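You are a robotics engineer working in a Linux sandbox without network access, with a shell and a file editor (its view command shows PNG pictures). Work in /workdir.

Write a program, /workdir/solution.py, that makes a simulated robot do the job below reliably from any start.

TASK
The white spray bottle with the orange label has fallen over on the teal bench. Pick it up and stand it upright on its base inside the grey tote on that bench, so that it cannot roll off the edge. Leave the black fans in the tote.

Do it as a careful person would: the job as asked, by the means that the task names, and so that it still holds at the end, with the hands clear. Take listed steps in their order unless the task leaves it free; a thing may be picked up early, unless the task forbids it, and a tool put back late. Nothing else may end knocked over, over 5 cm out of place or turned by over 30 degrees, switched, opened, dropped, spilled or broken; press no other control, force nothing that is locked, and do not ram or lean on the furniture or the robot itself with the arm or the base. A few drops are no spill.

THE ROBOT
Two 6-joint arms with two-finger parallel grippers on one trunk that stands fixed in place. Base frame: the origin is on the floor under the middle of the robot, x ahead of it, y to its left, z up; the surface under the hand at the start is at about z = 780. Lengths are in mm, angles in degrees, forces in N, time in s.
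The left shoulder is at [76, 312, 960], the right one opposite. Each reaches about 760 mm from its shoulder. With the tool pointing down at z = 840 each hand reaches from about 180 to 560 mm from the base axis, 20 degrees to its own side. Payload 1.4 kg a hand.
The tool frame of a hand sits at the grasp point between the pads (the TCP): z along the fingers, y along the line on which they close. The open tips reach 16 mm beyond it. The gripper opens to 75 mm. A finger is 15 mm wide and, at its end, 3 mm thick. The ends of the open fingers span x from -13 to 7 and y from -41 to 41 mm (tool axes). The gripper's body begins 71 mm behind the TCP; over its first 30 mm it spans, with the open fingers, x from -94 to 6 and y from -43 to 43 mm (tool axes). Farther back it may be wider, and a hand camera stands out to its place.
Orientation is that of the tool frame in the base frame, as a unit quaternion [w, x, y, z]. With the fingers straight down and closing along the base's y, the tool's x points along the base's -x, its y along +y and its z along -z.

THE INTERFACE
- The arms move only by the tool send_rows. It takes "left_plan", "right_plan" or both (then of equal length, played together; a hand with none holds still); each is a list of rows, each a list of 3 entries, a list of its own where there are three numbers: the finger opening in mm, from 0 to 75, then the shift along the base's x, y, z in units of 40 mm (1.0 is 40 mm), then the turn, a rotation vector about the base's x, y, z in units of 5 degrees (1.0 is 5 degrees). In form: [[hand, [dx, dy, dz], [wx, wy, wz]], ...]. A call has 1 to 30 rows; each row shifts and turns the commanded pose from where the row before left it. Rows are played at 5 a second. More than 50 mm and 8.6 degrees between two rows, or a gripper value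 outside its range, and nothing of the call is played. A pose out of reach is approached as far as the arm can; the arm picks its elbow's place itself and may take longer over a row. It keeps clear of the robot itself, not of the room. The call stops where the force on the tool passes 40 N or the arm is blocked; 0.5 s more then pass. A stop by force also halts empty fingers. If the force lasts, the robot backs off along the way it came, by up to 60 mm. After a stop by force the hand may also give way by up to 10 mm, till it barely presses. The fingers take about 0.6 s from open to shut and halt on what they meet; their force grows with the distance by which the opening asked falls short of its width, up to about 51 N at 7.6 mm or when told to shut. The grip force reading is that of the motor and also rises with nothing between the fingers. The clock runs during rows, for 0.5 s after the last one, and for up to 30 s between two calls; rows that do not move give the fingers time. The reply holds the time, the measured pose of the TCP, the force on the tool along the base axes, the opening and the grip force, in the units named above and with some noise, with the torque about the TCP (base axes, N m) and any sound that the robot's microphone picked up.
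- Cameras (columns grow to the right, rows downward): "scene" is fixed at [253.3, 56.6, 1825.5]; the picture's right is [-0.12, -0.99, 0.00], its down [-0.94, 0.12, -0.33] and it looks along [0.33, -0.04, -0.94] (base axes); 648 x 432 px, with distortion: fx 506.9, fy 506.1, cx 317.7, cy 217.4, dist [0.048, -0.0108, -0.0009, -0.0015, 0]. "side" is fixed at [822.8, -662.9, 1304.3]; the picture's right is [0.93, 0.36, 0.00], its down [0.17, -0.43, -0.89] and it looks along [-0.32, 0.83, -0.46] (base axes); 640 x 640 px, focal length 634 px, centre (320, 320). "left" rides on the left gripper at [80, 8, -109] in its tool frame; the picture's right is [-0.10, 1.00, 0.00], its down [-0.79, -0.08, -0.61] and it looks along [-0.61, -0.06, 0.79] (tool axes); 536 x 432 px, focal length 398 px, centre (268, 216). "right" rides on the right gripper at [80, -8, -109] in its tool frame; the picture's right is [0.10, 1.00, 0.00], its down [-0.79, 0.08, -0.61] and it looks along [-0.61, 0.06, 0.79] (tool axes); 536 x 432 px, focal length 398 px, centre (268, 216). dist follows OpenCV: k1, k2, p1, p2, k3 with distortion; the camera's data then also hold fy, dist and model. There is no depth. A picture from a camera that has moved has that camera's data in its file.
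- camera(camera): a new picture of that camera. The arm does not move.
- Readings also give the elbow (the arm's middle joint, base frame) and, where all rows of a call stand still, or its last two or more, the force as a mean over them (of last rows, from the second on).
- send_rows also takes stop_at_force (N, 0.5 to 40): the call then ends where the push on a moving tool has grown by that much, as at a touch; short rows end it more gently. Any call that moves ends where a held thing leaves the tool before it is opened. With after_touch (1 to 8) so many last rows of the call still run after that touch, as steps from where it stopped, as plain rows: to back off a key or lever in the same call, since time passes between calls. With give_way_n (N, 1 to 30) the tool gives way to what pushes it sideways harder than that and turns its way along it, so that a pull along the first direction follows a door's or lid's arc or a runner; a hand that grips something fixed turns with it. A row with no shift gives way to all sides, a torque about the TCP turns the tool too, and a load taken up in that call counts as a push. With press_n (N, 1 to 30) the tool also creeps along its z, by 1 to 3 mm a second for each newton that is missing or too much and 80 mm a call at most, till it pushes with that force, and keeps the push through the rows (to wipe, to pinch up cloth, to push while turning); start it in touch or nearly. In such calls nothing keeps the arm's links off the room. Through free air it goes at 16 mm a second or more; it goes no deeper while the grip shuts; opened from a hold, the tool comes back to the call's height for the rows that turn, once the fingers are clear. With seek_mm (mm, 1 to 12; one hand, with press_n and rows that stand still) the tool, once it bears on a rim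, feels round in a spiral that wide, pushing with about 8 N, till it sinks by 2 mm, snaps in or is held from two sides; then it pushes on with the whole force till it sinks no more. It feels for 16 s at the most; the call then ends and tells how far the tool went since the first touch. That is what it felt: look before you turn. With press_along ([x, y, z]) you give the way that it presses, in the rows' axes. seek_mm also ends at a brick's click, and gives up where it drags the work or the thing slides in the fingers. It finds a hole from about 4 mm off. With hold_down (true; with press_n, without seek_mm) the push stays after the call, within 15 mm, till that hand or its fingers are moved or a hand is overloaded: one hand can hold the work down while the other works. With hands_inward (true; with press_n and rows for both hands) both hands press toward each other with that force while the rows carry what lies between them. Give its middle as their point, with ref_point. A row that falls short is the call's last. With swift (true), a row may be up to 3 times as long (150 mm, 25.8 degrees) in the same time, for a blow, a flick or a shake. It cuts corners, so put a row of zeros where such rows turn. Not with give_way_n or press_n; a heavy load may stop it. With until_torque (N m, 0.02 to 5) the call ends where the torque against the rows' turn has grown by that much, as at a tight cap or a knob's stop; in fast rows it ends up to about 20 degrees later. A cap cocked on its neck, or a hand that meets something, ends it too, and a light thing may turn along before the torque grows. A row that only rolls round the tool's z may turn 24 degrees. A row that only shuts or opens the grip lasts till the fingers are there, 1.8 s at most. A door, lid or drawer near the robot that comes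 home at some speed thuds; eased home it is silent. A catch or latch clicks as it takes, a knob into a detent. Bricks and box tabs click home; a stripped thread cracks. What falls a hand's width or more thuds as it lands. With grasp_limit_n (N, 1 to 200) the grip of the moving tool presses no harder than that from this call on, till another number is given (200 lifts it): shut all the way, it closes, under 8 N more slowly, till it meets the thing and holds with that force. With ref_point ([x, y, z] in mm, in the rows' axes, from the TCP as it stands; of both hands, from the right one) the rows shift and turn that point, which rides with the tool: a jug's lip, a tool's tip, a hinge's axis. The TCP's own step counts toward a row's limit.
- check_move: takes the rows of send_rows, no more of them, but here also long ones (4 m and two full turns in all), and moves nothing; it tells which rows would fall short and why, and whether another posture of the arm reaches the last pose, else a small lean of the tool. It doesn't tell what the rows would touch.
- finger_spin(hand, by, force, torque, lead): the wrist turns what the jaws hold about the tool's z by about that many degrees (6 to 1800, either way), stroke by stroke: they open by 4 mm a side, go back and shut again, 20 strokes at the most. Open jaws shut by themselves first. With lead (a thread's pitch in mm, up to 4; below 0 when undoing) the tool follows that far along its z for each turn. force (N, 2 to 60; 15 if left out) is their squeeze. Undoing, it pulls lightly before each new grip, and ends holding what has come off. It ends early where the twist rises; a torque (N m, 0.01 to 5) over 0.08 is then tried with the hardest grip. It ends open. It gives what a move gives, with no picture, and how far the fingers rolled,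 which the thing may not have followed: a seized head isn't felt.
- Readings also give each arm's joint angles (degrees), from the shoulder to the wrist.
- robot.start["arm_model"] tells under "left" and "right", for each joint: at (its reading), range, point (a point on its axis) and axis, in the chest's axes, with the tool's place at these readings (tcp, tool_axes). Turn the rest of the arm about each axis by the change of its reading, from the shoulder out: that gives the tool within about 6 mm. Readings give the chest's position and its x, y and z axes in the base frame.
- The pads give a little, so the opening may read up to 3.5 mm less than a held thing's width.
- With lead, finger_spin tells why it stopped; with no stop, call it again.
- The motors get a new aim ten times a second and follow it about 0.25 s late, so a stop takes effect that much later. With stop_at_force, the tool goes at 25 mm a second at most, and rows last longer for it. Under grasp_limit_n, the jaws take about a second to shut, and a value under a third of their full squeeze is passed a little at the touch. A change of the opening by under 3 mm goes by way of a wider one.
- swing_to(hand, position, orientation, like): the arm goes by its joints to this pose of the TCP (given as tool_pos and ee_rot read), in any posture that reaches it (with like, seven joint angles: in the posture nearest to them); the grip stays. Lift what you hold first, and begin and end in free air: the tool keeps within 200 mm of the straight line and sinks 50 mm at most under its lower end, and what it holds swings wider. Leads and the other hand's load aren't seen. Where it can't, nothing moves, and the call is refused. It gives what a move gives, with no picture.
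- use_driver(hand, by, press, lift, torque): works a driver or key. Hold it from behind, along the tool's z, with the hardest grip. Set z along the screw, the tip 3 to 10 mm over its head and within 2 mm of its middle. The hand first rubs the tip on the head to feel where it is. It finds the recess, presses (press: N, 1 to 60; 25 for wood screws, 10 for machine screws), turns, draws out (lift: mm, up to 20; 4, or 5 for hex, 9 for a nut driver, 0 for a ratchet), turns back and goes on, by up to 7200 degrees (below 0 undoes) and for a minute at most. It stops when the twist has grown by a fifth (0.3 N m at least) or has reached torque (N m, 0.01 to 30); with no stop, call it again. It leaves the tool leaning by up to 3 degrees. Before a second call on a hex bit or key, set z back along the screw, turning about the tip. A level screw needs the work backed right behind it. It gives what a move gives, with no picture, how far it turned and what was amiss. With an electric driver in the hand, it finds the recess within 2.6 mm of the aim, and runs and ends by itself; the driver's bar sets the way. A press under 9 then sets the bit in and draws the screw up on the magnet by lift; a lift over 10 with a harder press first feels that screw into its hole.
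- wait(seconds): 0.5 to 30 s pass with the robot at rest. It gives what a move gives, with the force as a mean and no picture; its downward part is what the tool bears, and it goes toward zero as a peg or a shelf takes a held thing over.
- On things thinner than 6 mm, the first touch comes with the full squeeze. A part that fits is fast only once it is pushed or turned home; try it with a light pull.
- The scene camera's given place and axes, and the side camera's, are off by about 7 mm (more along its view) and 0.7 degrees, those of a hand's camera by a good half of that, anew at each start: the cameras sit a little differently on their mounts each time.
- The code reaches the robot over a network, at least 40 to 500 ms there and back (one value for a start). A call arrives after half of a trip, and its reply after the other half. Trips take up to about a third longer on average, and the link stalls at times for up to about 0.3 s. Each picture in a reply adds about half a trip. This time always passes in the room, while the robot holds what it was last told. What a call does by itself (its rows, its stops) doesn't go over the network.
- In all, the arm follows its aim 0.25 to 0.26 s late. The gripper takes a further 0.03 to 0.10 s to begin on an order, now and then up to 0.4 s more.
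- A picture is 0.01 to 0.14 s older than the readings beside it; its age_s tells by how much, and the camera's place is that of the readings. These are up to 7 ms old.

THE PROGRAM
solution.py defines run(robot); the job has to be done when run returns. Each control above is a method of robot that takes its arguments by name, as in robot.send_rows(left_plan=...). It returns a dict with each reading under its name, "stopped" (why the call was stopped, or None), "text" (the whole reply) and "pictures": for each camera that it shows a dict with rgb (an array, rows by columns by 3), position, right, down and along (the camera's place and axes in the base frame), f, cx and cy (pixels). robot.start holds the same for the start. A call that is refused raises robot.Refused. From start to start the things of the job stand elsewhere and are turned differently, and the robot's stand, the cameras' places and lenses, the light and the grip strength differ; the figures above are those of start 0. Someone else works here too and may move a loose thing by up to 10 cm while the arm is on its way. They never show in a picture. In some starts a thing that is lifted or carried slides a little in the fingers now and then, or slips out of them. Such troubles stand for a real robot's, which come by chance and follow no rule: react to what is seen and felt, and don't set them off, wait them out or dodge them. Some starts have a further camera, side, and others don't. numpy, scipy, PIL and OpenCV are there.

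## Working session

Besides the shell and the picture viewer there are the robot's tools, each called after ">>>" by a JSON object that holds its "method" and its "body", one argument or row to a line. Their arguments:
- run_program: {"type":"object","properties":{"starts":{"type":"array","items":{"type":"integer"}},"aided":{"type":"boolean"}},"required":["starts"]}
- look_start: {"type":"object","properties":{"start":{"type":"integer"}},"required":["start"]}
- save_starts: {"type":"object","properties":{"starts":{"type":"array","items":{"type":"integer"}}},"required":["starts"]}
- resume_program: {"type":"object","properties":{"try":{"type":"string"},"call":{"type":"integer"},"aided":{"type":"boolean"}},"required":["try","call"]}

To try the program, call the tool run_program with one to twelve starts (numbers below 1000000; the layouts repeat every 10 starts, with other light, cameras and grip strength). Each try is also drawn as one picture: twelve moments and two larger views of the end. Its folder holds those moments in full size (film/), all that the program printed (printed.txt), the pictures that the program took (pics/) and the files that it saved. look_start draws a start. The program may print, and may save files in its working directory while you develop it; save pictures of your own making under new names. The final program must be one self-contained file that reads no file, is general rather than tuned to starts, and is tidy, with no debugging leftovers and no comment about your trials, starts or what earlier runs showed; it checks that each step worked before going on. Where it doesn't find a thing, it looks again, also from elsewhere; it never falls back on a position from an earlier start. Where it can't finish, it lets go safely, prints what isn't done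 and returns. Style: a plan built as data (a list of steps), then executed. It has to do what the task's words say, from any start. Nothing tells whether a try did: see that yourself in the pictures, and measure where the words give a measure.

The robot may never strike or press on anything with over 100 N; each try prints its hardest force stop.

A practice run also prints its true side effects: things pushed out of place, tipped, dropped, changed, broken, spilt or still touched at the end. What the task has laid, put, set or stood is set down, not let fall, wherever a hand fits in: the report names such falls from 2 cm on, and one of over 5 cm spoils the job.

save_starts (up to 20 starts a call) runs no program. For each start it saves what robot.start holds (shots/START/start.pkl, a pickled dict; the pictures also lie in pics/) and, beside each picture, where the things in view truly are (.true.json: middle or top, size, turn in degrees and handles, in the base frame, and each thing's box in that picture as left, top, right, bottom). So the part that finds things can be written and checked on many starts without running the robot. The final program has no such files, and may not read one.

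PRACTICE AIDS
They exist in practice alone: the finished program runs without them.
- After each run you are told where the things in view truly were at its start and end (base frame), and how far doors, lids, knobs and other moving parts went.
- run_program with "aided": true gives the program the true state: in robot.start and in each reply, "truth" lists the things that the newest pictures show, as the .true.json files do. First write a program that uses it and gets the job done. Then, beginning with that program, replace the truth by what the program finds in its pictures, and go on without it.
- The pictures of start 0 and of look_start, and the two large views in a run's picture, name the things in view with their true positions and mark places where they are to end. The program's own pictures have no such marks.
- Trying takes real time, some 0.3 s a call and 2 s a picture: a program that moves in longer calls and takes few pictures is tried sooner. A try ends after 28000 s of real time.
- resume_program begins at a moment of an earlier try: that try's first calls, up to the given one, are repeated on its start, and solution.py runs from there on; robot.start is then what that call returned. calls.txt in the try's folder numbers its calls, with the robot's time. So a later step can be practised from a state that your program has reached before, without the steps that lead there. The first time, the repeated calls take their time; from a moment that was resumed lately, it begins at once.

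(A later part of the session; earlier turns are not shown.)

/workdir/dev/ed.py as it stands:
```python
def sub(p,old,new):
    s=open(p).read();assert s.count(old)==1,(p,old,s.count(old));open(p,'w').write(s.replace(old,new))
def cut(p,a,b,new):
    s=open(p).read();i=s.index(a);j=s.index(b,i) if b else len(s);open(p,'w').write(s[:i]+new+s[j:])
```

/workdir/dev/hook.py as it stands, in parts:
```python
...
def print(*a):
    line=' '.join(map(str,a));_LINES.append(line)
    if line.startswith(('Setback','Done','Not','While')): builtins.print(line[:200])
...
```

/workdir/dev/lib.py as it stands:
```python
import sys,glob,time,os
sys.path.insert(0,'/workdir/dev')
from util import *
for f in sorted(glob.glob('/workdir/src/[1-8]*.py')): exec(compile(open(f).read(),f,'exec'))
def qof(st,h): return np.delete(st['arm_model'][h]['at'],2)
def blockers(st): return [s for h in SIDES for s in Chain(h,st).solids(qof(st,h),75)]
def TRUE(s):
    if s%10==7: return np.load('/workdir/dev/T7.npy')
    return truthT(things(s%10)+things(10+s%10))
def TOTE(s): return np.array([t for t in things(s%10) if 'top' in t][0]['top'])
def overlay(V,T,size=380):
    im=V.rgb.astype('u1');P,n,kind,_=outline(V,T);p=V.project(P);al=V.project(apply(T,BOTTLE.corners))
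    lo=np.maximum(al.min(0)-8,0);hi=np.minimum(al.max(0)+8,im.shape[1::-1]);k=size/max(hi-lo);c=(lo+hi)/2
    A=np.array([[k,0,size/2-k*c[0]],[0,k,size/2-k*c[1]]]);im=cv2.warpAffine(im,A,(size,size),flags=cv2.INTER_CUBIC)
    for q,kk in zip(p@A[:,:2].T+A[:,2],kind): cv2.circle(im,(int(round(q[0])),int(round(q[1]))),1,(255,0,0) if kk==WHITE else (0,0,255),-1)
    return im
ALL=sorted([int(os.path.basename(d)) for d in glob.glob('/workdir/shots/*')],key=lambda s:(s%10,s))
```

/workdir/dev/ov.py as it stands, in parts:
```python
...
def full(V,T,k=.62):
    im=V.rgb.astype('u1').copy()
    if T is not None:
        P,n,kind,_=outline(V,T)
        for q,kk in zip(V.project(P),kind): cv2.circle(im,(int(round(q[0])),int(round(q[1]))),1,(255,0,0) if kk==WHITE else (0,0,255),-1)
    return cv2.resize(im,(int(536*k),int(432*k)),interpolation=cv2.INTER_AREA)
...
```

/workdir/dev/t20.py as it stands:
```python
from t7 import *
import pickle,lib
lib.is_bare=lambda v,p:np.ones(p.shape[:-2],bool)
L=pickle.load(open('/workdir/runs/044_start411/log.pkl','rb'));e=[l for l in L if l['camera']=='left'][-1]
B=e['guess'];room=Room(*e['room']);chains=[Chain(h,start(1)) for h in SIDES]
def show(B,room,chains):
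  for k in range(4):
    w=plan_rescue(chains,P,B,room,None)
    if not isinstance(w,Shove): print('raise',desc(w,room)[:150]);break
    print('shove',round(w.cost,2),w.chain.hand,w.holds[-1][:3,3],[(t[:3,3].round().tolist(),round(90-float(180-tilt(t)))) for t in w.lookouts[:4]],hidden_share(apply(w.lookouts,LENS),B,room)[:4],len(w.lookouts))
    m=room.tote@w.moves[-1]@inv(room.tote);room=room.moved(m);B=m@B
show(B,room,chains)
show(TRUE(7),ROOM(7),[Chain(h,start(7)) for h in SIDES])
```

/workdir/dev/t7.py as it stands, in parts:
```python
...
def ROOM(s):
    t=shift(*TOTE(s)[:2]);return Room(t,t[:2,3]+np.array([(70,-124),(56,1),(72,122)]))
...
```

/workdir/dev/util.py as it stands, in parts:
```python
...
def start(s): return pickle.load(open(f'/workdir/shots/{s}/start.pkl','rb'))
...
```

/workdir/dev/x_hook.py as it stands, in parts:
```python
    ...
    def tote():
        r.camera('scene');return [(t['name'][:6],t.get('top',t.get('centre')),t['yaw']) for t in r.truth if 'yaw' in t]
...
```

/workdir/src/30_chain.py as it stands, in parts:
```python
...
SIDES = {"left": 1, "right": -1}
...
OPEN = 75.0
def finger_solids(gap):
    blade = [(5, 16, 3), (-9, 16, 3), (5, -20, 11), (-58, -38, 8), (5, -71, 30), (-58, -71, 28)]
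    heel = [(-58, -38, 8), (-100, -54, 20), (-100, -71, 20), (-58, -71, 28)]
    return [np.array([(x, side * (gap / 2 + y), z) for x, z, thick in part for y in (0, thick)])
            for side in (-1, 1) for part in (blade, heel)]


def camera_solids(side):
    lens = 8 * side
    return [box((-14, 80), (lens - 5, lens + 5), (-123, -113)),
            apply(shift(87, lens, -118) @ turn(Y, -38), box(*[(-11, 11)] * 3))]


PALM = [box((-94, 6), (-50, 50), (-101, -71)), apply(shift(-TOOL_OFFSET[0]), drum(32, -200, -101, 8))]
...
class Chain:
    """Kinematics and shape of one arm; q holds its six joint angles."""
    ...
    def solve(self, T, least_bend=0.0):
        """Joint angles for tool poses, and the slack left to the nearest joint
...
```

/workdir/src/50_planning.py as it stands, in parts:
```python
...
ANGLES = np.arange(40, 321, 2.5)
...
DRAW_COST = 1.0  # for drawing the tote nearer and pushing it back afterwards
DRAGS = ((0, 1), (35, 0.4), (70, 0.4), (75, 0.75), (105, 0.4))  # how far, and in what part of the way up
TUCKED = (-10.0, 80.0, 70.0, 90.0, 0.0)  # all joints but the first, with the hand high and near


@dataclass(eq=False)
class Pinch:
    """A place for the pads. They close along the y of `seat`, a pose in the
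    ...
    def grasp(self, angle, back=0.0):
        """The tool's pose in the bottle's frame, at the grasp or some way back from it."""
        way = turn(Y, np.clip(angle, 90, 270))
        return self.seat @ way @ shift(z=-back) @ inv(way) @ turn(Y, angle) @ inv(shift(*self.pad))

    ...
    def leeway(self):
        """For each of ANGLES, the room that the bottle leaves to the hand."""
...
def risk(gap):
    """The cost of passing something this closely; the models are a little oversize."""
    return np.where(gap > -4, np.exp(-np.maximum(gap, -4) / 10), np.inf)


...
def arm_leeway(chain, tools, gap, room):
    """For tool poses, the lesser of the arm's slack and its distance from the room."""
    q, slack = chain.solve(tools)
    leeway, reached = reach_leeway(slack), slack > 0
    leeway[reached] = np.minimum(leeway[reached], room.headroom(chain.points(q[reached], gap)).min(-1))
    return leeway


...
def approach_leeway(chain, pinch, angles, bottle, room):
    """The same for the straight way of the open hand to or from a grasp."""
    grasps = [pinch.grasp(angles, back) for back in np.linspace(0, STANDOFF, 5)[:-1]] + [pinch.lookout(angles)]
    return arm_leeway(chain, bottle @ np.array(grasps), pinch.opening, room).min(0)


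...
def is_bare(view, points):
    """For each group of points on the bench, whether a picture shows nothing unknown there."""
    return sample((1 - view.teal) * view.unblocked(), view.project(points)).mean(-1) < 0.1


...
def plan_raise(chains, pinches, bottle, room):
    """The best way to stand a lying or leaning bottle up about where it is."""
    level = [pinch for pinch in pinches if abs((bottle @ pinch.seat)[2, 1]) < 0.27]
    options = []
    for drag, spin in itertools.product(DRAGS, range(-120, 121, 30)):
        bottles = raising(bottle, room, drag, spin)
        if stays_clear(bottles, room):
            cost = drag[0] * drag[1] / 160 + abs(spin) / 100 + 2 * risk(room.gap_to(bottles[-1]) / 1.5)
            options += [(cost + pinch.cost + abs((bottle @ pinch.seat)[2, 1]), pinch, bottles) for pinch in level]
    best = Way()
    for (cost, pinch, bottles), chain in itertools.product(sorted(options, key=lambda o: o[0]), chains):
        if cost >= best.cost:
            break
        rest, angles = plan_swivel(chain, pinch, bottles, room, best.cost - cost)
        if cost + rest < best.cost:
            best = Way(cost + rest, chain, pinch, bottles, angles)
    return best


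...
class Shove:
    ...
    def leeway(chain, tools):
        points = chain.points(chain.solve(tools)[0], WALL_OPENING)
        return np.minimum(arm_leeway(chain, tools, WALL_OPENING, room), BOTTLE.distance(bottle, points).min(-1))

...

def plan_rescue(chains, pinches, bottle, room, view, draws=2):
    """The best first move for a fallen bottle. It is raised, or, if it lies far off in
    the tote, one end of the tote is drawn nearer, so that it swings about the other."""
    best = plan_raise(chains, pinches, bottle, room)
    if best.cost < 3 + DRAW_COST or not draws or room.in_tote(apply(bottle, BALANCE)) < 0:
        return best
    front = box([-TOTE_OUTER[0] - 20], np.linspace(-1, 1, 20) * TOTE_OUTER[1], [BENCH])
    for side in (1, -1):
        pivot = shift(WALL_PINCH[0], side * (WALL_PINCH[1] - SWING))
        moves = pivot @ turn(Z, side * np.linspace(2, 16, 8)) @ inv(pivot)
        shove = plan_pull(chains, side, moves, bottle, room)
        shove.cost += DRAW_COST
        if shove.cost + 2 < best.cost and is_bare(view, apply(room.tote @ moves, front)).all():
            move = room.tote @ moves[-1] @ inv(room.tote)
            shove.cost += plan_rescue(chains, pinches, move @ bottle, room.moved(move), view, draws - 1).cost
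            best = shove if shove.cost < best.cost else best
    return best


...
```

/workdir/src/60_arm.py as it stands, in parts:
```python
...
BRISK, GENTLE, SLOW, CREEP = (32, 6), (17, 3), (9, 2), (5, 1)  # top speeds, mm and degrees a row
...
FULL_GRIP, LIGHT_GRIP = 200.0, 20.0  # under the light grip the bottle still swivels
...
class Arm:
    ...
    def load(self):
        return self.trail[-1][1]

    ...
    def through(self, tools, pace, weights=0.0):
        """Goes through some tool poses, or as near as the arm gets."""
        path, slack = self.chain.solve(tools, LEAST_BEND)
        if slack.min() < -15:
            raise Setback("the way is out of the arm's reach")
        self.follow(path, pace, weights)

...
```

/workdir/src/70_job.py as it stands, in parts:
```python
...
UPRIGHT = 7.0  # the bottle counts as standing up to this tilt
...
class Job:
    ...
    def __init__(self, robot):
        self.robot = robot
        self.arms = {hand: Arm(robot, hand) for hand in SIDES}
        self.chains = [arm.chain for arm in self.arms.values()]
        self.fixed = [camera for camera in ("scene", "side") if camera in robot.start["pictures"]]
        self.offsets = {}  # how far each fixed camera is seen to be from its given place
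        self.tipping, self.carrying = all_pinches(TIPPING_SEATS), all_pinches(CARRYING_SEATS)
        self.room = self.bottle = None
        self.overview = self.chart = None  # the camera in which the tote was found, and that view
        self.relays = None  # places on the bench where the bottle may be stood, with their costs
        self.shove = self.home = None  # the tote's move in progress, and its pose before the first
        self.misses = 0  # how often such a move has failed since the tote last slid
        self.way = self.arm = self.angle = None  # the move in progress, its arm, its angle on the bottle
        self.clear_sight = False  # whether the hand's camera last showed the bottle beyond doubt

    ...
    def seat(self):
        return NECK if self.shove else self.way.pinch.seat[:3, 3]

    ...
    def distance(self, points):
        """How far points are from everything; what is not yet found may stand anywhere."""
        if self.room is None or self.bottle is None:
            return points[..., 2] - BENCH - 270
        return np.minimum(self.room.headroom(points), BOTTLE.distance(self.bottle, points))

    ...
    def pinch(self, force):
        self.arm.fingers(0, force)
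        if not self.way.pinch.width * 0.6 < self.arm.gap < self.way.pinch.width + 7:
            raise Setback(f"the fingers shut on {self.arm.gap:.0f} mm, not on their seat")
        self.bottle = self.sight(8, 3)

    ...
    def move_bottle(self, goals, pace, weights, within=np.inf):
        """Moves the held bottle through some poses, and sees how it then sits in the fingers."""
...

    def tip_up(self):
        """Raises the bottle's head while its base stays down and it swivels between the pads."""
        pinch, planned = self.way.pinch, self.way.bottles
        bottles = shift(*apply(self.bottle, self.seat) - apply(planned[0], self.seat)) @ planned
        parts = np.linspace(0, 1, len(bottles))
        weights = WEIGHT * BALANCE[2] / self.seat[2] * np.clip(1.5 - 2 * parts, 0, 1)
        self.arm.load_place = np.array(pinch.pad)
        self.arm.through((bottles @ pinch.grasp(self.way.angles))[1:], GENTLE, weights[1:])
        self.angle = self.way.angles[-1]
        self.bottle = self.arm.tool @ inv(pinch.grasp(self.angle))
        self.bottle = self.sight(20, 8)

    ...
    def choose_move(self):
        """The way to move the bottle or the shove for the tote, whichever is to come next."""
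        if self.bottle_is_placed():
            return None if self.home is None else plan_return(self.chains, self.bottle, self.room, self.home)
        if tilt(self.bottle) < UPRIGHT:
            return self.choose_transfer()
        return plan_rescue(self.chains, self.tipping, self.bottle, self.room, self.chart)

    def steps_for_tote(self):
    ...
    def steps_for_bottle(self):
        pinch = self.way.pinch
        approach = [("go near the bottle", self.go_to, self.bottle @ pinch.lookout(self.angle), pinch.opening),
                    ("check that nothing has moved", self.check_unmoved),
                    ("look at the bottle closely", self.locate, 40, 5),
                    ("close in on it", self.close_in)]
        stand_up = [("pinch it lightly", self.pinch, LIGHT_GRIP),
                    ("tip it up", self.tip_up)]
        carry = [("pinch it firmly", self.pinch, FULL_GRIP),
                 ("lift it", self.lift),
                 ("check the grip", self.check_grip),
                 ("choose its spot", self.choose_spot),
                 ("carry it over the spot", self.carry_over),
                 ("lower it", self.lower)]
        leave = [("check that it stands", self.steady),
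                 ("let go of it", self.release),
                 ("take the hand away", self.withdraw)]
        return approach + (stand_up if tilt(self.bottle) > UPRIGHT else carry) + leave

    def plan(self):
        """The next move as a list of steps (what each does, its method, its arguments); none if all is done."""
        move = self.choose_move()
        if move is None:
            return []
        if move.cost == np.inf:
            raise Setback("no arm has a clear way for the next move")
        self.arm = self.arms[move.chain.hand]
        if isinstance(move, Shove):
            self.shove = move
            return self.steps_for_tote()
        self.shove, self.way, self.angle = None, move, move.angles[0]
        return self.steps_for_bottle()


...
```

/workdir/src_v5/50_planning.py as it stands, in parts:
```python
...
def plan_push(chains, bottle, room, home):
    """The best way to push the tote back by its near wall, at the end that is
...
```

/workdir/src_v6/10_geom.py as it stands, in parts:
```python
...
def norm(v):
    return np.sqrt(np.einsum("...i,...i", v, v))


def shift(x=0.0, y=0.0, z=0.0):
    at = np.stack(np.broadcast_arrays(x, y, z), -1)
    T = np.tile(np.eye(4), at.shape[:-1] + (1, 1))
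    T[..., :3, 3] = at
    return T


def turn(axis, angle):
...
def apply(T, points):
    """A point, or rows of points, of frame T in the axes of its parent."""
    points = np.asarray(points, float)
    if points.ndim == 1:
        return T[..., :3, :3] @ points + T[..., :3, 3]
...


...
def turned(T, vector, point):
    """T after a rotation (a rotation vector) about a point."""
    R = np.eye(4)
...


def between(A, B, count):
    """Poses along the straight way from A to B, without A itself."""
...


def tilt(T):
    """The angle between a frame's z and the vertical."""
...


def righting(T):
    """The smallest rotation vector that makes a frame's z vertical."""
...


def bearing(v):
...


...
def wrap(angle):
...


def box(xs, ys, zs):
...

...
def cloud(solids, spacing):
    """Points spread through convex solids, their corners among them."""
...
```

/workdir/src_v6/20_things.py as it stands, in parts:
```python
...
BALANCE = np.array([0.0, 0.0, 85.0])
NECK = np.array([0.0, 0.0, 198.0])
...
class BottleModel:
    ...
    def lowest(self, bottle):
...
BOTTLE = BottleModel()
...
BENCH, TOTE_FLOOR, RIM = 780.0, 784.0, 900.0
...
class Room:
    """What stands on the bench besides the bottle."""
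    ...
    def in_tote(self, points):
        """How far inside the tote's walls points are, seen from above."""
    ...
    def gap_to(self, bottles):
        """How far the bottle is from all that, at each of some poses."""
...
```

```bash
cd /workdir/dev && cat > t21.py <<'E'
from t7 import *
import pickle,lib
from multiprocessing import Pool
def state(run):
    L=pickle.load(open(f'/workdir/runs/{run}/log.pkl','rb'));e=L[-1];return e['guess'],Room(*e['room'])
def near(i):
    rng=np.random.default_rng(i);lay=[1,4,6][i%3];room=ROOM(lay)
    while True:
        c=np.array([rng.uniform(275,400),rng.uniform(90,290)]);yaw=180+rng.normal(0,18)
        R=turn(Z,yaw)@turn(Y,90)@turn(Z,rng.choice([90,-90,180,180]))
        B=shift(*c)@R@shift(z=-135);B=shift(z=BENCH-BOTTLE.lowest(B))@B
        if room.gap_to(B)>0: return B,room,lay
def job(a):
    B,room,lay=a;chains=[Chain(h,start(lay)) for h in SIDES];t=time.time()
    w=plan_raise(chains,P,B,room)
    s=f"neck {apply(B,NECK).round()} dir {bearing(B[:3,2]):.0f} flat {abs(B[2,1])>.7}: "
    return w.cost,s+('NONE' if w.chain is None else f"{w.cost:.2f} {w.chain.hand[0]} z{w.pinch.seat[2,3]:.0f} ang {w.angles[0]}->{w.angles[-1]} end {w.bottles[-1][:2,3].round()} spin {wrap(bearing(w.bottles[-1][:3,0])-bearing(turned(B,righting(B),B[:3,3])[:3,0])):.0f} base moves {(w.bottles[-1]-B)[:2,3].round()}")+f" {time.time()-t:.0f}s"
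if __name__=='__main__':
    cases=[(*state('047_start411'),1),(*state('047_start86'),6)]+[(TRUE(s),ROOM(s),s) for s in(1,4,6)]+[near(i) for i in range(int(sys.argv[1]))]
    with Pool(os.cpu_count()) as p: R=p.map(job,cases,1)
    for c,s in R[:int(sys.argv[2])]: print(s)
    C=np.array([c for c,_ in R[5:]]);print('finite',np.isfinite(C).mean(),'under 3',(C<3).mean(),'median',np.median(C))
E
nproc; time OMP_NUM_THREADS=1 OPENBLAS_NUM_THREADS=1 python3 t21.py 24 17
```

```text
2
neck [240. 129. 810.] dir -172 flat True: NONE 0s
neck [241. 152. 805.] dir 174 flat True: NONE 0s
neck [277. 203. 838.] dir -179 flat False: 0.68 l z253 ang 260.0->130.0 end [453. 205.] spin 0 base moves [-22.  -0.] 2s
neck [289. 196. 838.] dir -179 flat False: 0.65 l z253 ang 257.5->130.0 end [465. 198.] spin 0 base moves [-22.  -0.] 1s
neck [334. 198. 838.] dir -179 flat False: 0.60 l z253 ang 257.5->132.5 end [510. 200.] spin 0 base moves [-22.  -0.] 1s
neck [293. 131. 809.] dir -168 flat True: 3.11 l z198 ang 265.0->232.5 end [413. 183.] spin 90 base moves [-74.  12.] 3s
neck [276. 274. 838.] dir -174 flat False: 0.60 l z253 ang 265.0->132.5 end [487. 296.] spin 0 base moves [14.  1.] 1s
neck [245. 158. 809.] dir 173 flat True: NONE 1s
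neck [263. 182. 809.] dir -120 flat True: 2.96 l z198 ang 265.0->230.0 end [340. 367.] spin 90 base moves [-23.  13.] 2s
neck [338. 161. 838.] dir -150 flat False: 0.69 l z253 ang 260.0->122.5 end [492. 249.] spin 0 base moves [-18. -10.] 1s
neck [313. 256. 838.] dir 176 flat False: 0.44 l z253 ang 260.0->132.5 end [524. 240.] spin 0 base moves [14. -1.] 1s
neck [298. 204. 838.] dir 134 flat False: 0.34 l z253 ang 265.0->130.0 end [470.  26.] spin 0 base moves [ 34. -35.] 1s
neck [290. 275. 838.] dir 175 flat False: 0.53 l z253 ang 260.0->132.5 end [467. 260.] spin 0 base moves [-21.   2.] 1s
neck [259. 314. 838.] dir 156 flat False: 1.73 l z253 ang 265.0->130.0 end [483. 211.] spin 0 base moves [ 45. -20.] 7s
neck [329. 179. 838.] dir 150 flat False: 0.54 l z253 ang 260.0->132.5 end [483.  91.] spin 0 base moves [-18.  10.] 1s
neck [333. 147. 838.] dir 166 flat False: 0.59 l z253 ang 260.0->132.5 end [471. 112.] spin 0 base moves [-54.  14.] 0s
neck [231. 264. 809.] dir -170 flat True: NONE 0s
finite 0.9166666666666666 under 3 0.625 median 1.297679978996319
real	0m27.598s
user	0m45.850s
sys	0m3.601s
```

```bash
cd /workdir && python3 - <<'E'
exec(open('dev/ed.py').read())
P='src/50_planning.py'
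sub(P,'''DRAGS = ((0, 1), (35, 0.4), (70, 0.4), (75, 0.75), (105, 0.4))  # how far, and in what part of the way up
''','''DRAGS = (  # how far a bottle that is raised is drawn toward its head, and in what part of the way up
    (0, 1), (35, 0.4), (70, 0.4), (75, 0.75), (105, 0.4), (-35, 0.2), (-70, 0.2), (-110, 0.2))
''')
sub(P,"cost = drag[0] * drag[1] / 160 +","cost = abs(drag[0]) * drag[1] / 160 +")
E
cd dev; time OMP_NUM_THREADS=1 OPENBLAS_NUM_THREADS=1 python3 t21.py 24 17; cat > t22.py <<'E'
from t21 import *
for run,lay in(('047_start411',1),('047_start86',6)):
    B,room=state(run);print(run,'gap',room.gap_to(B),'head',apply(B,[0,0,268]).round(),'x axis',B[:3,0].round(1))
    for ch in [Chain(h,start(lay)) for h in SIDES]:
        for p in P:
            if abs((B@p.seat)[2,1])<0.27:
                tools=B@p.grasp(ANGLES);sl=ch.solve(tools)[1];a=arm_leeway(ch,tools,p.width,room);ap=approach_leeway(ch,p,ANGLES,B,room)
                ok=(p.leeway>-4)&(sl>0)
                if ok.any(): print(ch.hand,p.seat[2,3],round(float(bearing(p.seat[:3,0]))),[(ANGLES[i],int(p.leeway[i]),int(sl[i]),round(a[i]),round(max(ap[i],-99))) for i in np.flatnonzero(ok)[::3]])
E
python3 t22.py | sed 's/np.float64//g' | cut -c1-220
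```

```text
neck [240. 129. 810.] dir -172 flat True: NONE 1s
neck [241. 152. 805.] dir 174 flat True: NONE 2s
neck [277. 203. 838.] dir -179 flat False: 0.68 l z253 ang 260.0->130.0 end [453. 205.] spin 0 base moves [-22.  -0.] 2s
neck [289. 196. 838.] dir -179 flat False: 0.65 l z253 ang 257.5->130.0 end [465. 198.] spin 0 base moves [-22.  -0.] 1s
neck [334. 198. 838.] dir -179 flat False: 0.60 l z253 ang 257.5->132.5 end [510. 200.] spin 0 base moves [-22.  -0.] 1s
neck [293. 131. 809.] dir -168 flat True: 3.11 l z198 ang 265.0->232.5 end [413. 183.] spin 90 base moves [-74.  12.] 3s
neck [276. 274. 838.] dir -174 flat False: 0.60 l z253 ang 265.0->132.5 end [487. 296.] spin 0 base moves [14.  1.] 1s
neck [245. 158. 809.] dir 173 flat True: NONE 2s
neck [263. 182. 809.] dir -120 flat True: 2.83 l z198 ang 265.0->235.0 end [375. 427.] spin 90 base moves [12. 74.] 5s
neck [338. 161. 838.] dir -150 flat False: 0.69 l z253 ang 260.0->122.5 end [492. 249.] spin 0 base moves [-18. -10.] 2s
neck [313. 256. 838.] dir 176 flat False: 0.44 l z253 ang 260.0->132.5 end [524. 240.] spin 0 base moves [14. -1.] 1s
neck [298. 204. 838.] dir 134 flat False: 0.34 l z253 ang 265.0->130.0 end [470.  26.] spin 0 base moves [ 34. -35.] 1s
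neck [290. 275. 838.] dir 175 flat False: 0.53 l z253 ang 260.0->132.5 end [467. 260.] spin 0 base moves [-21.   2.] 1s
neck [259. 314. 838.] dir 156 flat False: 1.73 l z253 ang 265.0->130.0 end [483. 211.] spin 0 base moves [ 45. -20.] 11s
neck [329. 179. 838.] dir 150 flat False: 0.54 l z253 ang 260.0->132.5 end [483.  91.] spin 0 base moves [-18.  10.] 1s
neck [333. 147. 838.] dir 166 flat False: 0.59 l z253 ang 260.0->132.5 end [471. 112.] spin 0 base moves [-54.  14.] 1s
neck [231. 264. 809.] dir -170 flat True: 3.44 l z198 ang 267.5->225.0 end [478. 332.] spin 120 base moves [52. 33.] 2s
finite 0.9583333333333334 under 3 0.625 median 1.297679978996319
047_start411 gap 8.329808762358343 head [170. 119. 810.] x axis [ 0.1 -1.  -0.1]
left 198.0 90 [((212.5), 10, 21, -31, -32), ((220.0), 13, 23, -29, -32), ((227.5), 15, 25, -31, -32), ((235.0), 15, 28, -32, -32), ((242.5), 16, 32, -32, -32), ((250.0), 16, 36, -17, -17), ((257.5), 16, 40, -2, -2), ((26
left 198.0 105 [((237.5), 10, 16, -32, -32), ((247.5), 10, 22, -27, -27), ((255.0), 12, 26, -12, -12)]
left 198.0 -90 [((92.5), 11, 1, -32, -32)]
right 198.0 90 [((212.5), 10, 35, -32, -32), ((220.0), 13, 43, -31, -32), ((227.5), 15, 50, -32, -32), ((235.0), 15, 56, -31, -31), ((242.5), 16, 54, -32, -32), ((250.0), 16, 48, -18, -18), ((257.5), 16, 41, -3, -3), ((2
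right 198.0 105 [((237.5), 10, 34, -32, -32), ((247.5), 10, 25, -24, -99), ((255.0), 12, 17, -9, -99)]
right 198.0 -90 [((87.5), 12, 0, -27, -99)]
right 198.0 -75 [((85.0), 10, 2, -28, -99)]
047_start86 gap 14.446367277313811 head [171. 159. 803.] x axis [-0.1 -1.   0. ]
left 198.0 75 [((222.5), 10, 14, -32, -32), ((230.0), 12, 19, -31, -32), ((237.5), 16, 24, -32, -32), ((245.0), 16, 29, -32, -32), ((252.5), 16, 35, -23, -23)]
left 198.0 90 [((217.5), 11, 1, -31, -32), ((225.0), 15, 5, -29, -32), ((232.5), 15, 10, -30, -32), ((240.0), 16, 16, -31, -31), ((247.5), 16, 21, -32, -32), ((255.0), 16, 27, -17, -17), ((262.5), 16, 34, -2, -2)]
right 198.0 75 [((222.5), 10, 35, -32, -32), ((230.0), 12, 37, -31, -32), ((237.5), 16, 40, -32, -32), ((245.0), 16, 42, -32, -32), ((252.5), 16, 44, -27, -27)]
right 198.0 90 [((212.5), 10, 28, -31, -99), ((220.0), 13, 33, -30, -32), ((227.5), 15, 34, -32, -32), ((235.0), 15, 32, -32, -32), ((242.5), 16, 30, -32, -32), ((250.0), 16, 27, -26, -26), ((257.5), 16, 24, -11, -99), (
right 198.0 -105 [((62.5), 16, 3, -6, -8)]
right 198.0 -90 [((62.5), 16, 2, 2, -99), ((70.0), 15, 9, -7, -99), ((77.5), 14, 13, -18, -99), ((85.0), 14, 16, -30, -99), ((92.5), 11, 18, -27, -99)]
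real	0m37.747s
user	1m5.261s
sys	0m3.657s
```

```bash
cd /workdir && python3 - <<'E'
exec(open('dev/ed.py').read())
P,J='src/50_planning.py','src/70_job.py'
sub(P,'''DRAGS = (  # how far a bottle that is raised is drawn toward its head, and in what part of the way up
    (0, 1), (35, 0.4), (70, 0.4), (75, 0.75), (105, 0.4), (-35, 0.2), (-70, 0.2), (-110, 0.2))
''','''DRAGS = ((0, 1), (35, 0.4), (70, 0.4), (75, 0.75), (105, 0.4))  # how far, and in what part of the way up
FORK_PLAY = 18.0  # how far open fingers astride the bottle's neck go till they meet its shoulders
''')
sub(P,"cost = abs(drag[0]) * drag[1] / 160 +","cost = drag[0] * drag[1] / 160 +")
sub(P,'''@dataclass
class Way:''','''def all_forks():
    """Places astride the foot of the neck, from which the open fingers can push the bottle."""
    return [Pinch(shift(z=180) @ turn(Z, azimuth), 45, 50, (0, 0, 2), 0.4) for azimuth in range(0, 360, 15)]


def level_ones(pinches, bottle):
    return [pinch for pinch in pinches if abs((bottle @ pinch.seat)[2, 1]) < 0.27]


@dataclass
class Way:''')
sub(P,'''    level = [pinch for pinch in pinches if abs((bottle @ pinch.seat)[2, 1]) < 0.27]
    options = []
''','''    level, options = level_ones(pinches, bottle), []
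''')
sub(P,'''@dataclass
class Shove:''','''def plan_push(chains, forks, bottles, room):
    """The best way to push a lying bottle through some poses, toward its base."""
    best, angles = Way(), ANGLES[::2]
    for fork, chain in itertools.product(level_ones(forks, bottles[0]), chains):
        leeway = np.minimum(*(approach_leeway(chain, fork, angles, bottles[end], room) for end in (0, -1)))
        costs = fork.cost + abs((bottles[0] @ fork.seat)[2, 1]) + risk(leeway) + risk(fork.leeway[::2])
        if costs.min() < best.cost:
            best = Way(costs.min(), chain, fork, bottles, np.full(len(bottles), angles[costs.argmin()]))
    return best


def plan_on_bench(chains, pinches, forks, bottle, room, view):
    """The best first move for a bottle that lies on the bench. It is raised, or, if there
    is little room for that where it lies, pushed along first."""
    best = plan_raise(chains, pinches, bottle, room)
    along = -bottle[:2, 2] / max(norm(bottle[:2, 2]), 1e-6)
    for length in (60, 100, 140):
        bottles = shift(*np.outer(along, np.linspace(0, length, 6))) @ bottle
        ahead = apply(bottles[-1], box((-30, 0, 30), (-30, 0, 30), (-30, -10)))
        if best.cost < 1.5 or room.gap_to(bottles[1:]).min() < min(room.gap_to(bottle), 30):
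            break
        way = plan_push(chains, forks, bottles, room)
        if way.cost + 0.5 < best.cost and is_bare(view, ahead):
            way.cost += plan_raise(chains, pinches, bottles[-1], room).cost
            best = way if way.cost < best.cost else best
    return best


@dataclass
class Shove:''')
sub(P,'''def plan_rescue(chains, pinches, bottle, room, view, draws=2):
    """The best first move for a fallen bottle. It is raised, or, if it lies far off in
    the tote, one end of the tote is drawn nearer, so that it swings about the other."""
    best = plan_raise(chains, pinches, bottle, room)
    if best.cost < 3 + DRAW_COST or not draws or room.in_tote(apply(bottle, BALANCE)) < 0:
''','''def plan_in_tote(chains, pinches, bottle, room, view, draws=2):
    """The best first move for a bottle that lies or leans in the tote. It is raised, or, if it
    is far off, one end of the tote is drawn nearer, so that it swings about the other."""
    best = plan_raise(chains, pinches, bottle, room)
    if best.cost < 3 + DRAW_COST or not draws:
''')
sub(P,"shove.cost += plan_rescue(","shove.cost += plan_in_tote(")
sub(J,'''        return plan_rescue(self.chains, self.tipping, self.bottle, self.room, self.chart)
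''','''        if self.room.in_tote(apply(self.bottle, BALANCE)) > 0:
            return plan_in_tote(self.chains, self.tipping, self.bottle, self.room, self.chart)
        return plan_on_bench(self.chains, self.tipping, self.forks, self.bottle, self.room, self.chart)
''')
sub(J,'''        self.room = self.bottle = None
''','''        self.forks = all_forks()
        self.room = self.bottle = None
''')
sub(J,'''    def tip_up(self):''','''    def push(self):
        """Pushes the lying bottle along by its shoulders, and eases the fingers off them again."""
        move = (self.way.bottles[-1] - self.way.bottles[0])[:3, 3]
        tools = shift(*np.outer(move, [0.5, 1, 1 + FORK_PLAY / norm(move)])) @ self.arm.tool
        self.arm.through(tools, SLOW)
        self.arm.through(tools[1:2], SLOW)
        self.bottle = shift(*move) @ self.bottle

    def tip_up(self):''')
sub(J,'''        leave = [("check that it stands", self.steady),
                 ("let go of it", self.release),
                 ("take the hand away", self.withdraw)]
        return approach + (stand_up if tilt(self.bottle) > UPRIGHT else carry) + leave
''','''        let_go = [("check that it stands", self.steady),
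                  ("let go of it", self.release)]
        if pinch in self.forks:
            work = [("push it to where there is more room", self.push)]
        else:
            work = (stand_up if tilt(self.bottle) > UPRIGHT else carry) + let_go
        return approach + work + [("take the hand away", self.withdraw)]
''')
E
cd dev; sed -i 's/plan_rescue/plan_in_tote/' t17.py t20.py; python3 - <<'E'
s=open('t21.py').read()
s=s.replace("w=plan_raise(chains,P,B,room)","w=plan_on_bench(chains,P,F,B,room,None)").replace("def state","lib.is_bare=lambda v,p:True;F=all_forks()\ndef state",1)
open('t21.py','w').write(s)
E
time OMP_NUM_THREADS=1 OPENBLAS_NUM_THREADS=1 python3 t21.py 36 41 | grep -v "z253"
```

```text
neck [240. 129. 810.] dir -172 flat True: NONE 1s
neck [241. 152. 805.] dir 174 flat True: NONE 1s
neck [293. 131. 809.] dir -168 flat True: 3.11 l z198 ang 265.0->232.5 end [413. 183.] spin 90 base moves [-74.  12.] 3s
neck [245. 158. 809.] dir 173 flat True: NONE 1s
neck [263. 182. 809.] dir -120 flat True: 2.96 l z198 ang 265.0->230.0 end [340. 367.] spin 90 base moves [-23.  13.] 11s
neck [259. 314. 838.] dir 156 flat False: 1.16 l z180 ang 260.0->260.0 end [493. 207.] spin -63 base moves [ 55. -25.] 7s
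neck [231. 264. 809.] dir -170 flat True: NONE 1s
neck [245. 265. 809.] dir -167 flat True: 3.18 l z198 ang 267.5->230.0 end [419. 330.] spin 120 base moves [-18.  19.] 1s
neck [323. 192. 809.] dir 152 flat True: 3.35 l z198 ang 247.5->240.0 end [444. 101.] spin -120 base moves [-53.   3.] 5s
neck [305. 281. 809.] dir 154 flat True: 3.37 l z198 ang 265.0->235.0 end [367. 225.] spin -120 base moves [-117.   31.] 3s
neck [263. 220. 809.] dir -168 flat True: 3.76 l z198 ang 267.5->232.5 end [336. 259.] spin 120 base moves [-120.   -2.] 2s
neck [253. 155. 809.] dir -155 flat True: 2.92 l z198 ang 267.5->230.0 end [421. 264.] spin 90 base moves [-11.  24.] 1s
neck [319. 245. 809.] dir 148 flat True: 3.49 l z198 ang 265.0->230.0 end [375. 183.] spin -120 base moves [-112.   43.] 3s
neck [263. 155. 809.] dir 157 flat True: 3.33 l z198 ang 267.5->227.5 end [442. 103.] spin 120 base moves [-3. 26.] 6s
neck [257. 194. 809.] dir 159 flat True: 4.76 r z180 ang 60.0->60.0 end [498. 101.] spin 0 base moves [ 56. -21.] 6s
neck [216. 108. 809.] dir -161 flat True: NONE 1s
neck [278. 115. 809.] dir -159 flat True: 2.79 l z198 ang 267.5->230.0 end [453. 210.] spin 90 base moves [-9. 25.] 7s
neck [228.  88. 809.] dir -175 flat True: NONE 1s
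neck [326.  92. 809.] dir -169 flat True: 3.01 l z198 ang 265.0->230.0 end [447. 142.] spin 90 base moves [-74.  13.] 2s
neck [232. 205. 809.] dir 180 flat True: NONE 1s
neck [269. 192. 809.] dir -169 flat True: NONE 2s
neck [232. 219. 809.] dir -134 flat True: NONE 1s
neck [258. 159. 809.] dir -159 flat True: 3.08 l z198 ang 267.5->230.0 end [434. 254.] spin 90 base moves [-9. 25.] 2s
finite 0.8055555555555556 under 3 0.5277777777777778 median 2.9365502100601253
real	0m47.198s
user	1m23.581s
sys	0m3.728s
```

```bash
cd /workdir/dev && cat > t22.py <<'E'
from t21 import *
for run,lay in(('047_start411',1),('047_start86',6)):
    B,room=state(run);print(run,'gap',room.gap_to(B),[round(float(room.gap_to(shift(*-B[:2,2]*d)@B))) for d in(12,60,100,140)])
    for ch in [Chain(h,start(lay)) for h in SIDES]:
        for p in level_ones(F,B)[:3]:
                tools=B@p.grasp(ANGLES);sl=ch.solve(tools)[1];a=arm_leeway(ch,tools,p.width,room);ap=approach_leeway(ch,p,ANGLES,B,room)
                ok=(sl>0)&(a>-12)
                if ok.any(): print(ch.hand,round(float(bearing(p.seat[:3,0]))),[(int(ANGLES[i]),round(max(p.leeway[i],-99)),int(sl[i]),round(a[i]),round(max(ap[i],-99))) for i in np.flatnonzero(ok)[::3]])
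p=[f for f in F if abs(bearing(f.seat[:3,0])-90)<1][0]
def gap(solids,spacing,backs): return np.min([BOTTLE.distance(np.eye(4),apply(p.grasp(ANGLES,b),cloud(solids,spacing))).min(-1) for b in backs],0)
print(ANGLES[::6]);print(gap(finger_solids(50),6,(0,))[::6].round());print(gap(PALM[:1]+camera_solids(1),12,(0,))[::6].round())
E
python3 t22.py | cut -c1-240
```

```text
047_start411 gap 8.329808762358343 [13, 58, 24, -6]
left 90 [(255, 10, 41, -7, -7), (262, -99, 46, 7, 7), (270, -99, 47, 14, 14), (277, -99, 42, 13, 13), (285, -99, 36, 13, 12), (292, -99, 29, 12, 10), (300, -99, 23, 12, -99), (307, -99, 16, 11, -99), (315, -99, 9, -4, -99)]
left 105 [(255, -99, 29, -12, -12), (262, -99, 35, 2, 2), (270, -99, 40, 11, 11), (277, -99, 47, 10, 10), (285, -99, 46, 9, 9), (292, -99, 39, 9, 8), (300, -99, 31, 9, 8), (307, -99, 23, 5, 5), (315, -99, 15, -9, -99)]
right 90 [(255, 10, 42, -8, -8), (262, -99, 35, 6, 6), (270, -99, 26, 14, 8), (277, -99, 16, 13, -99), (285, -99, 1, 6, -99)]
right 105 [(255, -99, 15, -9, -99), (262, -99, 4, 5, -99)]
047_start86 gap 14.446367277313811 [15, 55, 88, 48]
left 75 [(260, -99, 44, -8, -8), (267, -99, 48, 5, 5), (275, -99, 41, 6, 6), (282, -99, 34, 5, 5), (290, -99, 28, 5, 4), (297, -99, 21, 4, -99), (305, -99, 14, 4, -99), (312, -99, 7, -5, -99)]
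left 90 [(257, 10, 33, -11, -11), (265, -99, 39, 3, 3), (272, -99, 46, 11, 11), (280, -99, 45, 10, 9), (287, -99, 38, 9, 9), (295, -99, 30, 8, 8), (302, -99, 22, 8, 6), (310, -99, 15, 6, -99), (317, -99, 7, -8, -99)]
right 75 [(260, -99, 48, -12, -12), (267, -99, 46, 2, 2), (275, -99, 40, 6, 6), (282, -99, 34, 5, 5), (290, -99, 26, 5, 4), (297, -99, 15, 4, -99)]
right 90 [(257, 10, 23, -10, -99), (265, -99, 17, 4, -99), (272, -99, 10, 11, -99)]
right -105 [(62, 15, 1, 5, 5), (70, 14, 5, -2, -2), (77, 15, 9, -12, -12)]
[ 40.  55.  70.  85. 100. 115. 130. 145. 160. 175. 190. 205. 220. 235. 250. 265. 280. 295. 310.]
[  3.   7.   8.   7.   5.  -6. -14. -14. -12. -12.  -8.  -2.   4.   4.   3.  -2.  -6. -20. -25.]
[-30.   6.  40.  52.  46.  25.   8.  -4. -12. -12.  -8.  14.  30.  40.  50.  51.  28.  -4. -26.]
```

```bash
cd /workdir && python3 - <<'E'
exec(open('dev/ed.py').read())
P,J='src/50_planning.py','src/70_job.py'
sub(P,'''FORK_PLAY = 18.0  # how far open fingers astride the bottle's neck go till they meet its shoulders
''','')
sub(P,'''def all_forks():
    """Places astride the foot of the neck, from which the open fingers can push the bottle."""
    return [Pinch(shift(z=180) @ turn(Z, azimuth), 45, 50, (0, 0, 2), 0.4) for azimuth in range(0, 360, 15)]
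''','''def taper_pinches():
    """The pads go on the taper, which will do for pushing the bottle toward its base."""
    return [Pinch(shift(z=160) @ turn(Z, azimuth), 54, OPEN, (0, 0, 2), 0.4) for azimuth in range(0, 360, 30)]
''')
cut(P,'def plan_push(','def plan_on_bench(','''def plan_push(chains, tapers, bottles, room):
    """The best way to push a lying bottle through some poses, toward its base."""
    best, angles = Way(), ANGLES[::2]
    for pinch, chain in itertools.product(level_ones(tapers, bottles[0]), chains):
        leeway = np.minimum(*(approach_leeway(chain, pinch, angles, bottles[end], room) for end in (0, -1)))
        costs = pinch.cost + risk(leeway) + risk(pinch.leeway[::2])
        if costs.min() < best.cost:
            best = Way(costs.min(), chain, pinch, bottles, np.full(len(bottles), angles[costs.argmin()]))
    return best


''')
s=open(P).read().replace('forks','tapers');open(P,'w').write(s)
cut(J,'    def push(self):','    def tip_up(self):','''    def push(self):
        move = (self.way.bottles[-1] - self.way.bottles[0])[:3, 3]
        self.move_bottle(between(self.bottle, shift(*move) @ self.bottle, 4), SLOW, 0.0)

''')
cut(J,'        stand_up = [("pinch it lightly"','    def plan(self):','''        push = [("pinch it lightly", self.pinch, LIGHT_GRIP),
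                ("push it to where there is more room", self.push)]
        stand_up = [("pinch it lightly", self.pinch, LIGHT_GRIP),
                    ("tip it up", self.tip_up),
                    ("check that it stands", self.steady)]
        carry = [("pinch it firmly", self.pinch, FULL_GRIP),
                 ("lift it", self.lift),
                 ("check the grip", self.check_grip),
                 ("choose its spot", self.choose_spot),
                 ("carry it over the spot", self.carry_over),
                 ("lower it", self.lower),
                 ("check that it stands", self.steady)]
        leave = [("let go of it", self.release),
                 ("take the hand away", self.withdraw)]
        return approach + (push if pinch in self.tapers else stand_up if pinch in self.tipping else carry) + leave

''')
s=open(J).read().replace('self.forks = all_forks()','self.tapers = taper_pinches()').replace('self.forks','self.tapers');open(J,'w').write(s)
E
grep -n "def plan_on_bench\|def plan(self\|def tip_up\|def push" src/*.py; cd dev; sed -i 's/all_forks/taper_pinches/' t21.py; python3 - <<'E'
from t21 import *
np.set_printoptions(precision=0);print(ANGLES[::4])
for p in F[:4]: print(round(float(bearing(p.seat[:3,0]))),np.maximum(p.leeway[::4],-99))
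E
time OMP_NUM_THREADS=1 OPENBLAS_NUM_THREADS=1 python3 t21.py 36 41 | grep -v "z253" | cut -c1-130
```

```text
src/50_planning.py:288:def plan_on_bench(chains, pinches, tapers, bottle, room, view):
src/70_job.py:297:    def push(self):
src/70_job.py:301:    def tip_up(self):
src/70_job.py:456:    def plan(self):
[ 40.  50.  60.  70.  80.  90. 100. 110. 120. 130. 140. 150. 160. 170. 180. 190. 200. 210. 220. 230. 240. 250. 260. 270. 280. 290. 300. 310. 320.]
0 [-24. -24.  -7.  16.  26.  16.  -2.   4.  -3.  -8. -10. -14. -10. -10.  -8.  -8.  -8.  -2.  10.  23.  26.  26.  23.  21.   4. -16. -23. -25. -30.]
30 [-99. -22.  -3.  19.  19.  14. -99. -99. -99.  -8. -10. -14. -10. -12.  -6. -14.  -9.   2.  10.  19.  18.  17. -99. -99. -99. -99. -99. -99. -99.]
60 [-99. -99.   7.  18.  13. -99. -99. -99. -99. -99. -99. -99. -99. -99. -99. -99. -99. -99. -99. -99. -99. -99. -99. -99. -99. -99. -99. -99. -99.]
90 [-99. -99.  17.  17.  18.  17.  16. -99. -99. -99. -99. -99. -99. -99. -99. -99. -99. -99. -99. -99. -99. -99. -99. -99. -99. -99. -99. -99. -99.]
neck [240. 129. 810.] dir -172 flat True: NONE 1s
neck [241. 152. 805.] dir 174 flat True: NONE 1s
neck [293. 131. 809.] dir -168 flat True: 3.11 l z198 ang 265.0->232.5 end [413. 183.] spin 90 base moves [-74.  12.] 3s
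neck [245. 158. 809.] dir 173 flat True: NONE 1s
neck [263. 182. 809.] dir -120 flat True: 2.96 l z198 ang 265.0->230.0 end [340. 367.] spin 90 base moves [-23.  13.] 10s
neck [259. 314. 838.] dir 156 flat False: 0.95 l z160 ang 260.0->260.0 end [493. 207.] spin -63 base moves [ 55. -25.] 7s
neck [231. 264. 809.] dir -170 flat True: NONE 0s
neck [245. 265. 809.] dir -167 flat True: 3.18 l z198 ang 267.5->230.0 end [419. 330.] spin 120 base moves [-18.  19.] 1s
neck [323. 192. 809.] dir 152 flat True: 3.35 l z198 ang 247.5->240.0 end [444. 101.] spin -120 base moves [-53.   3.] 3s
neck [305. 281. 809.] dir 154 flat True: 3.37 l z198 ang 265.0->235.0 end [367. 225.] spin -120 base moves [-117.   31.] 2s
neck [263. 220. 809.] dir -168 flat True: 3.76 l z198 ang 267.5->232.5 end [336. 259.] spin 120 base moves [-120.   -2.] 2s
neck [253. 155. 809.] dir -155 flat True: 2.92 l z198 ang 267.5->230.0 end [421. 264.] spin 90 base moves [-11.  24.] 1s
neck [319. 245. 809.] dir 148 flat True: 3.49 l z198 ang 265.0->230.0 end [375. 183.] spin -120 base moves [-112.   43.] 3s
neck [263. 155. 809.] dir 157 flat True: 3.33 l z198 ang 267.5->227.5 end [442. 103.] spin 120 base moves [-3. 26.] 2s
neck [257. 194. 809.] dir 159 flat True: NONE 2s
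neck [216. 108. 809.] dir -161 flat True: NONE 1s
neck [278. 115. 809.] dir -159 flat True: 2.79 l z198 ang 267.5->230.0 end [453. 210.] spin 90 base moves [-9. 25.] 2s
neck [228.  88. 809.] dir -175 flat True: NONE 1s
neck [326.  92. 809.] dir -169 flat True: 3.01 l z198 ang 265.0->230.0 end [447. 142.] spin 90 base moves [-74.  13.] 2s
neck [232. 205. 809.] dir 180 flat True: NONE 0s
neck [269. 192. 809.] dir -169 flat True: NONE 2s
neck [232. 219. 809.] dir -134 flat True: NONE 0s
neck [258. 159. 809.] dir -159 flat True: 3.08 l z198 ang 267.5->230.0 end [434. 254.] spin 90 base moves [-9. 25.] 2s
finite 0.7777777777777778 under 3 0.5277777777777778 median 2.9365502100601253
real	0m32.848s
user	1m2.054s
sys	0m0.435s
```

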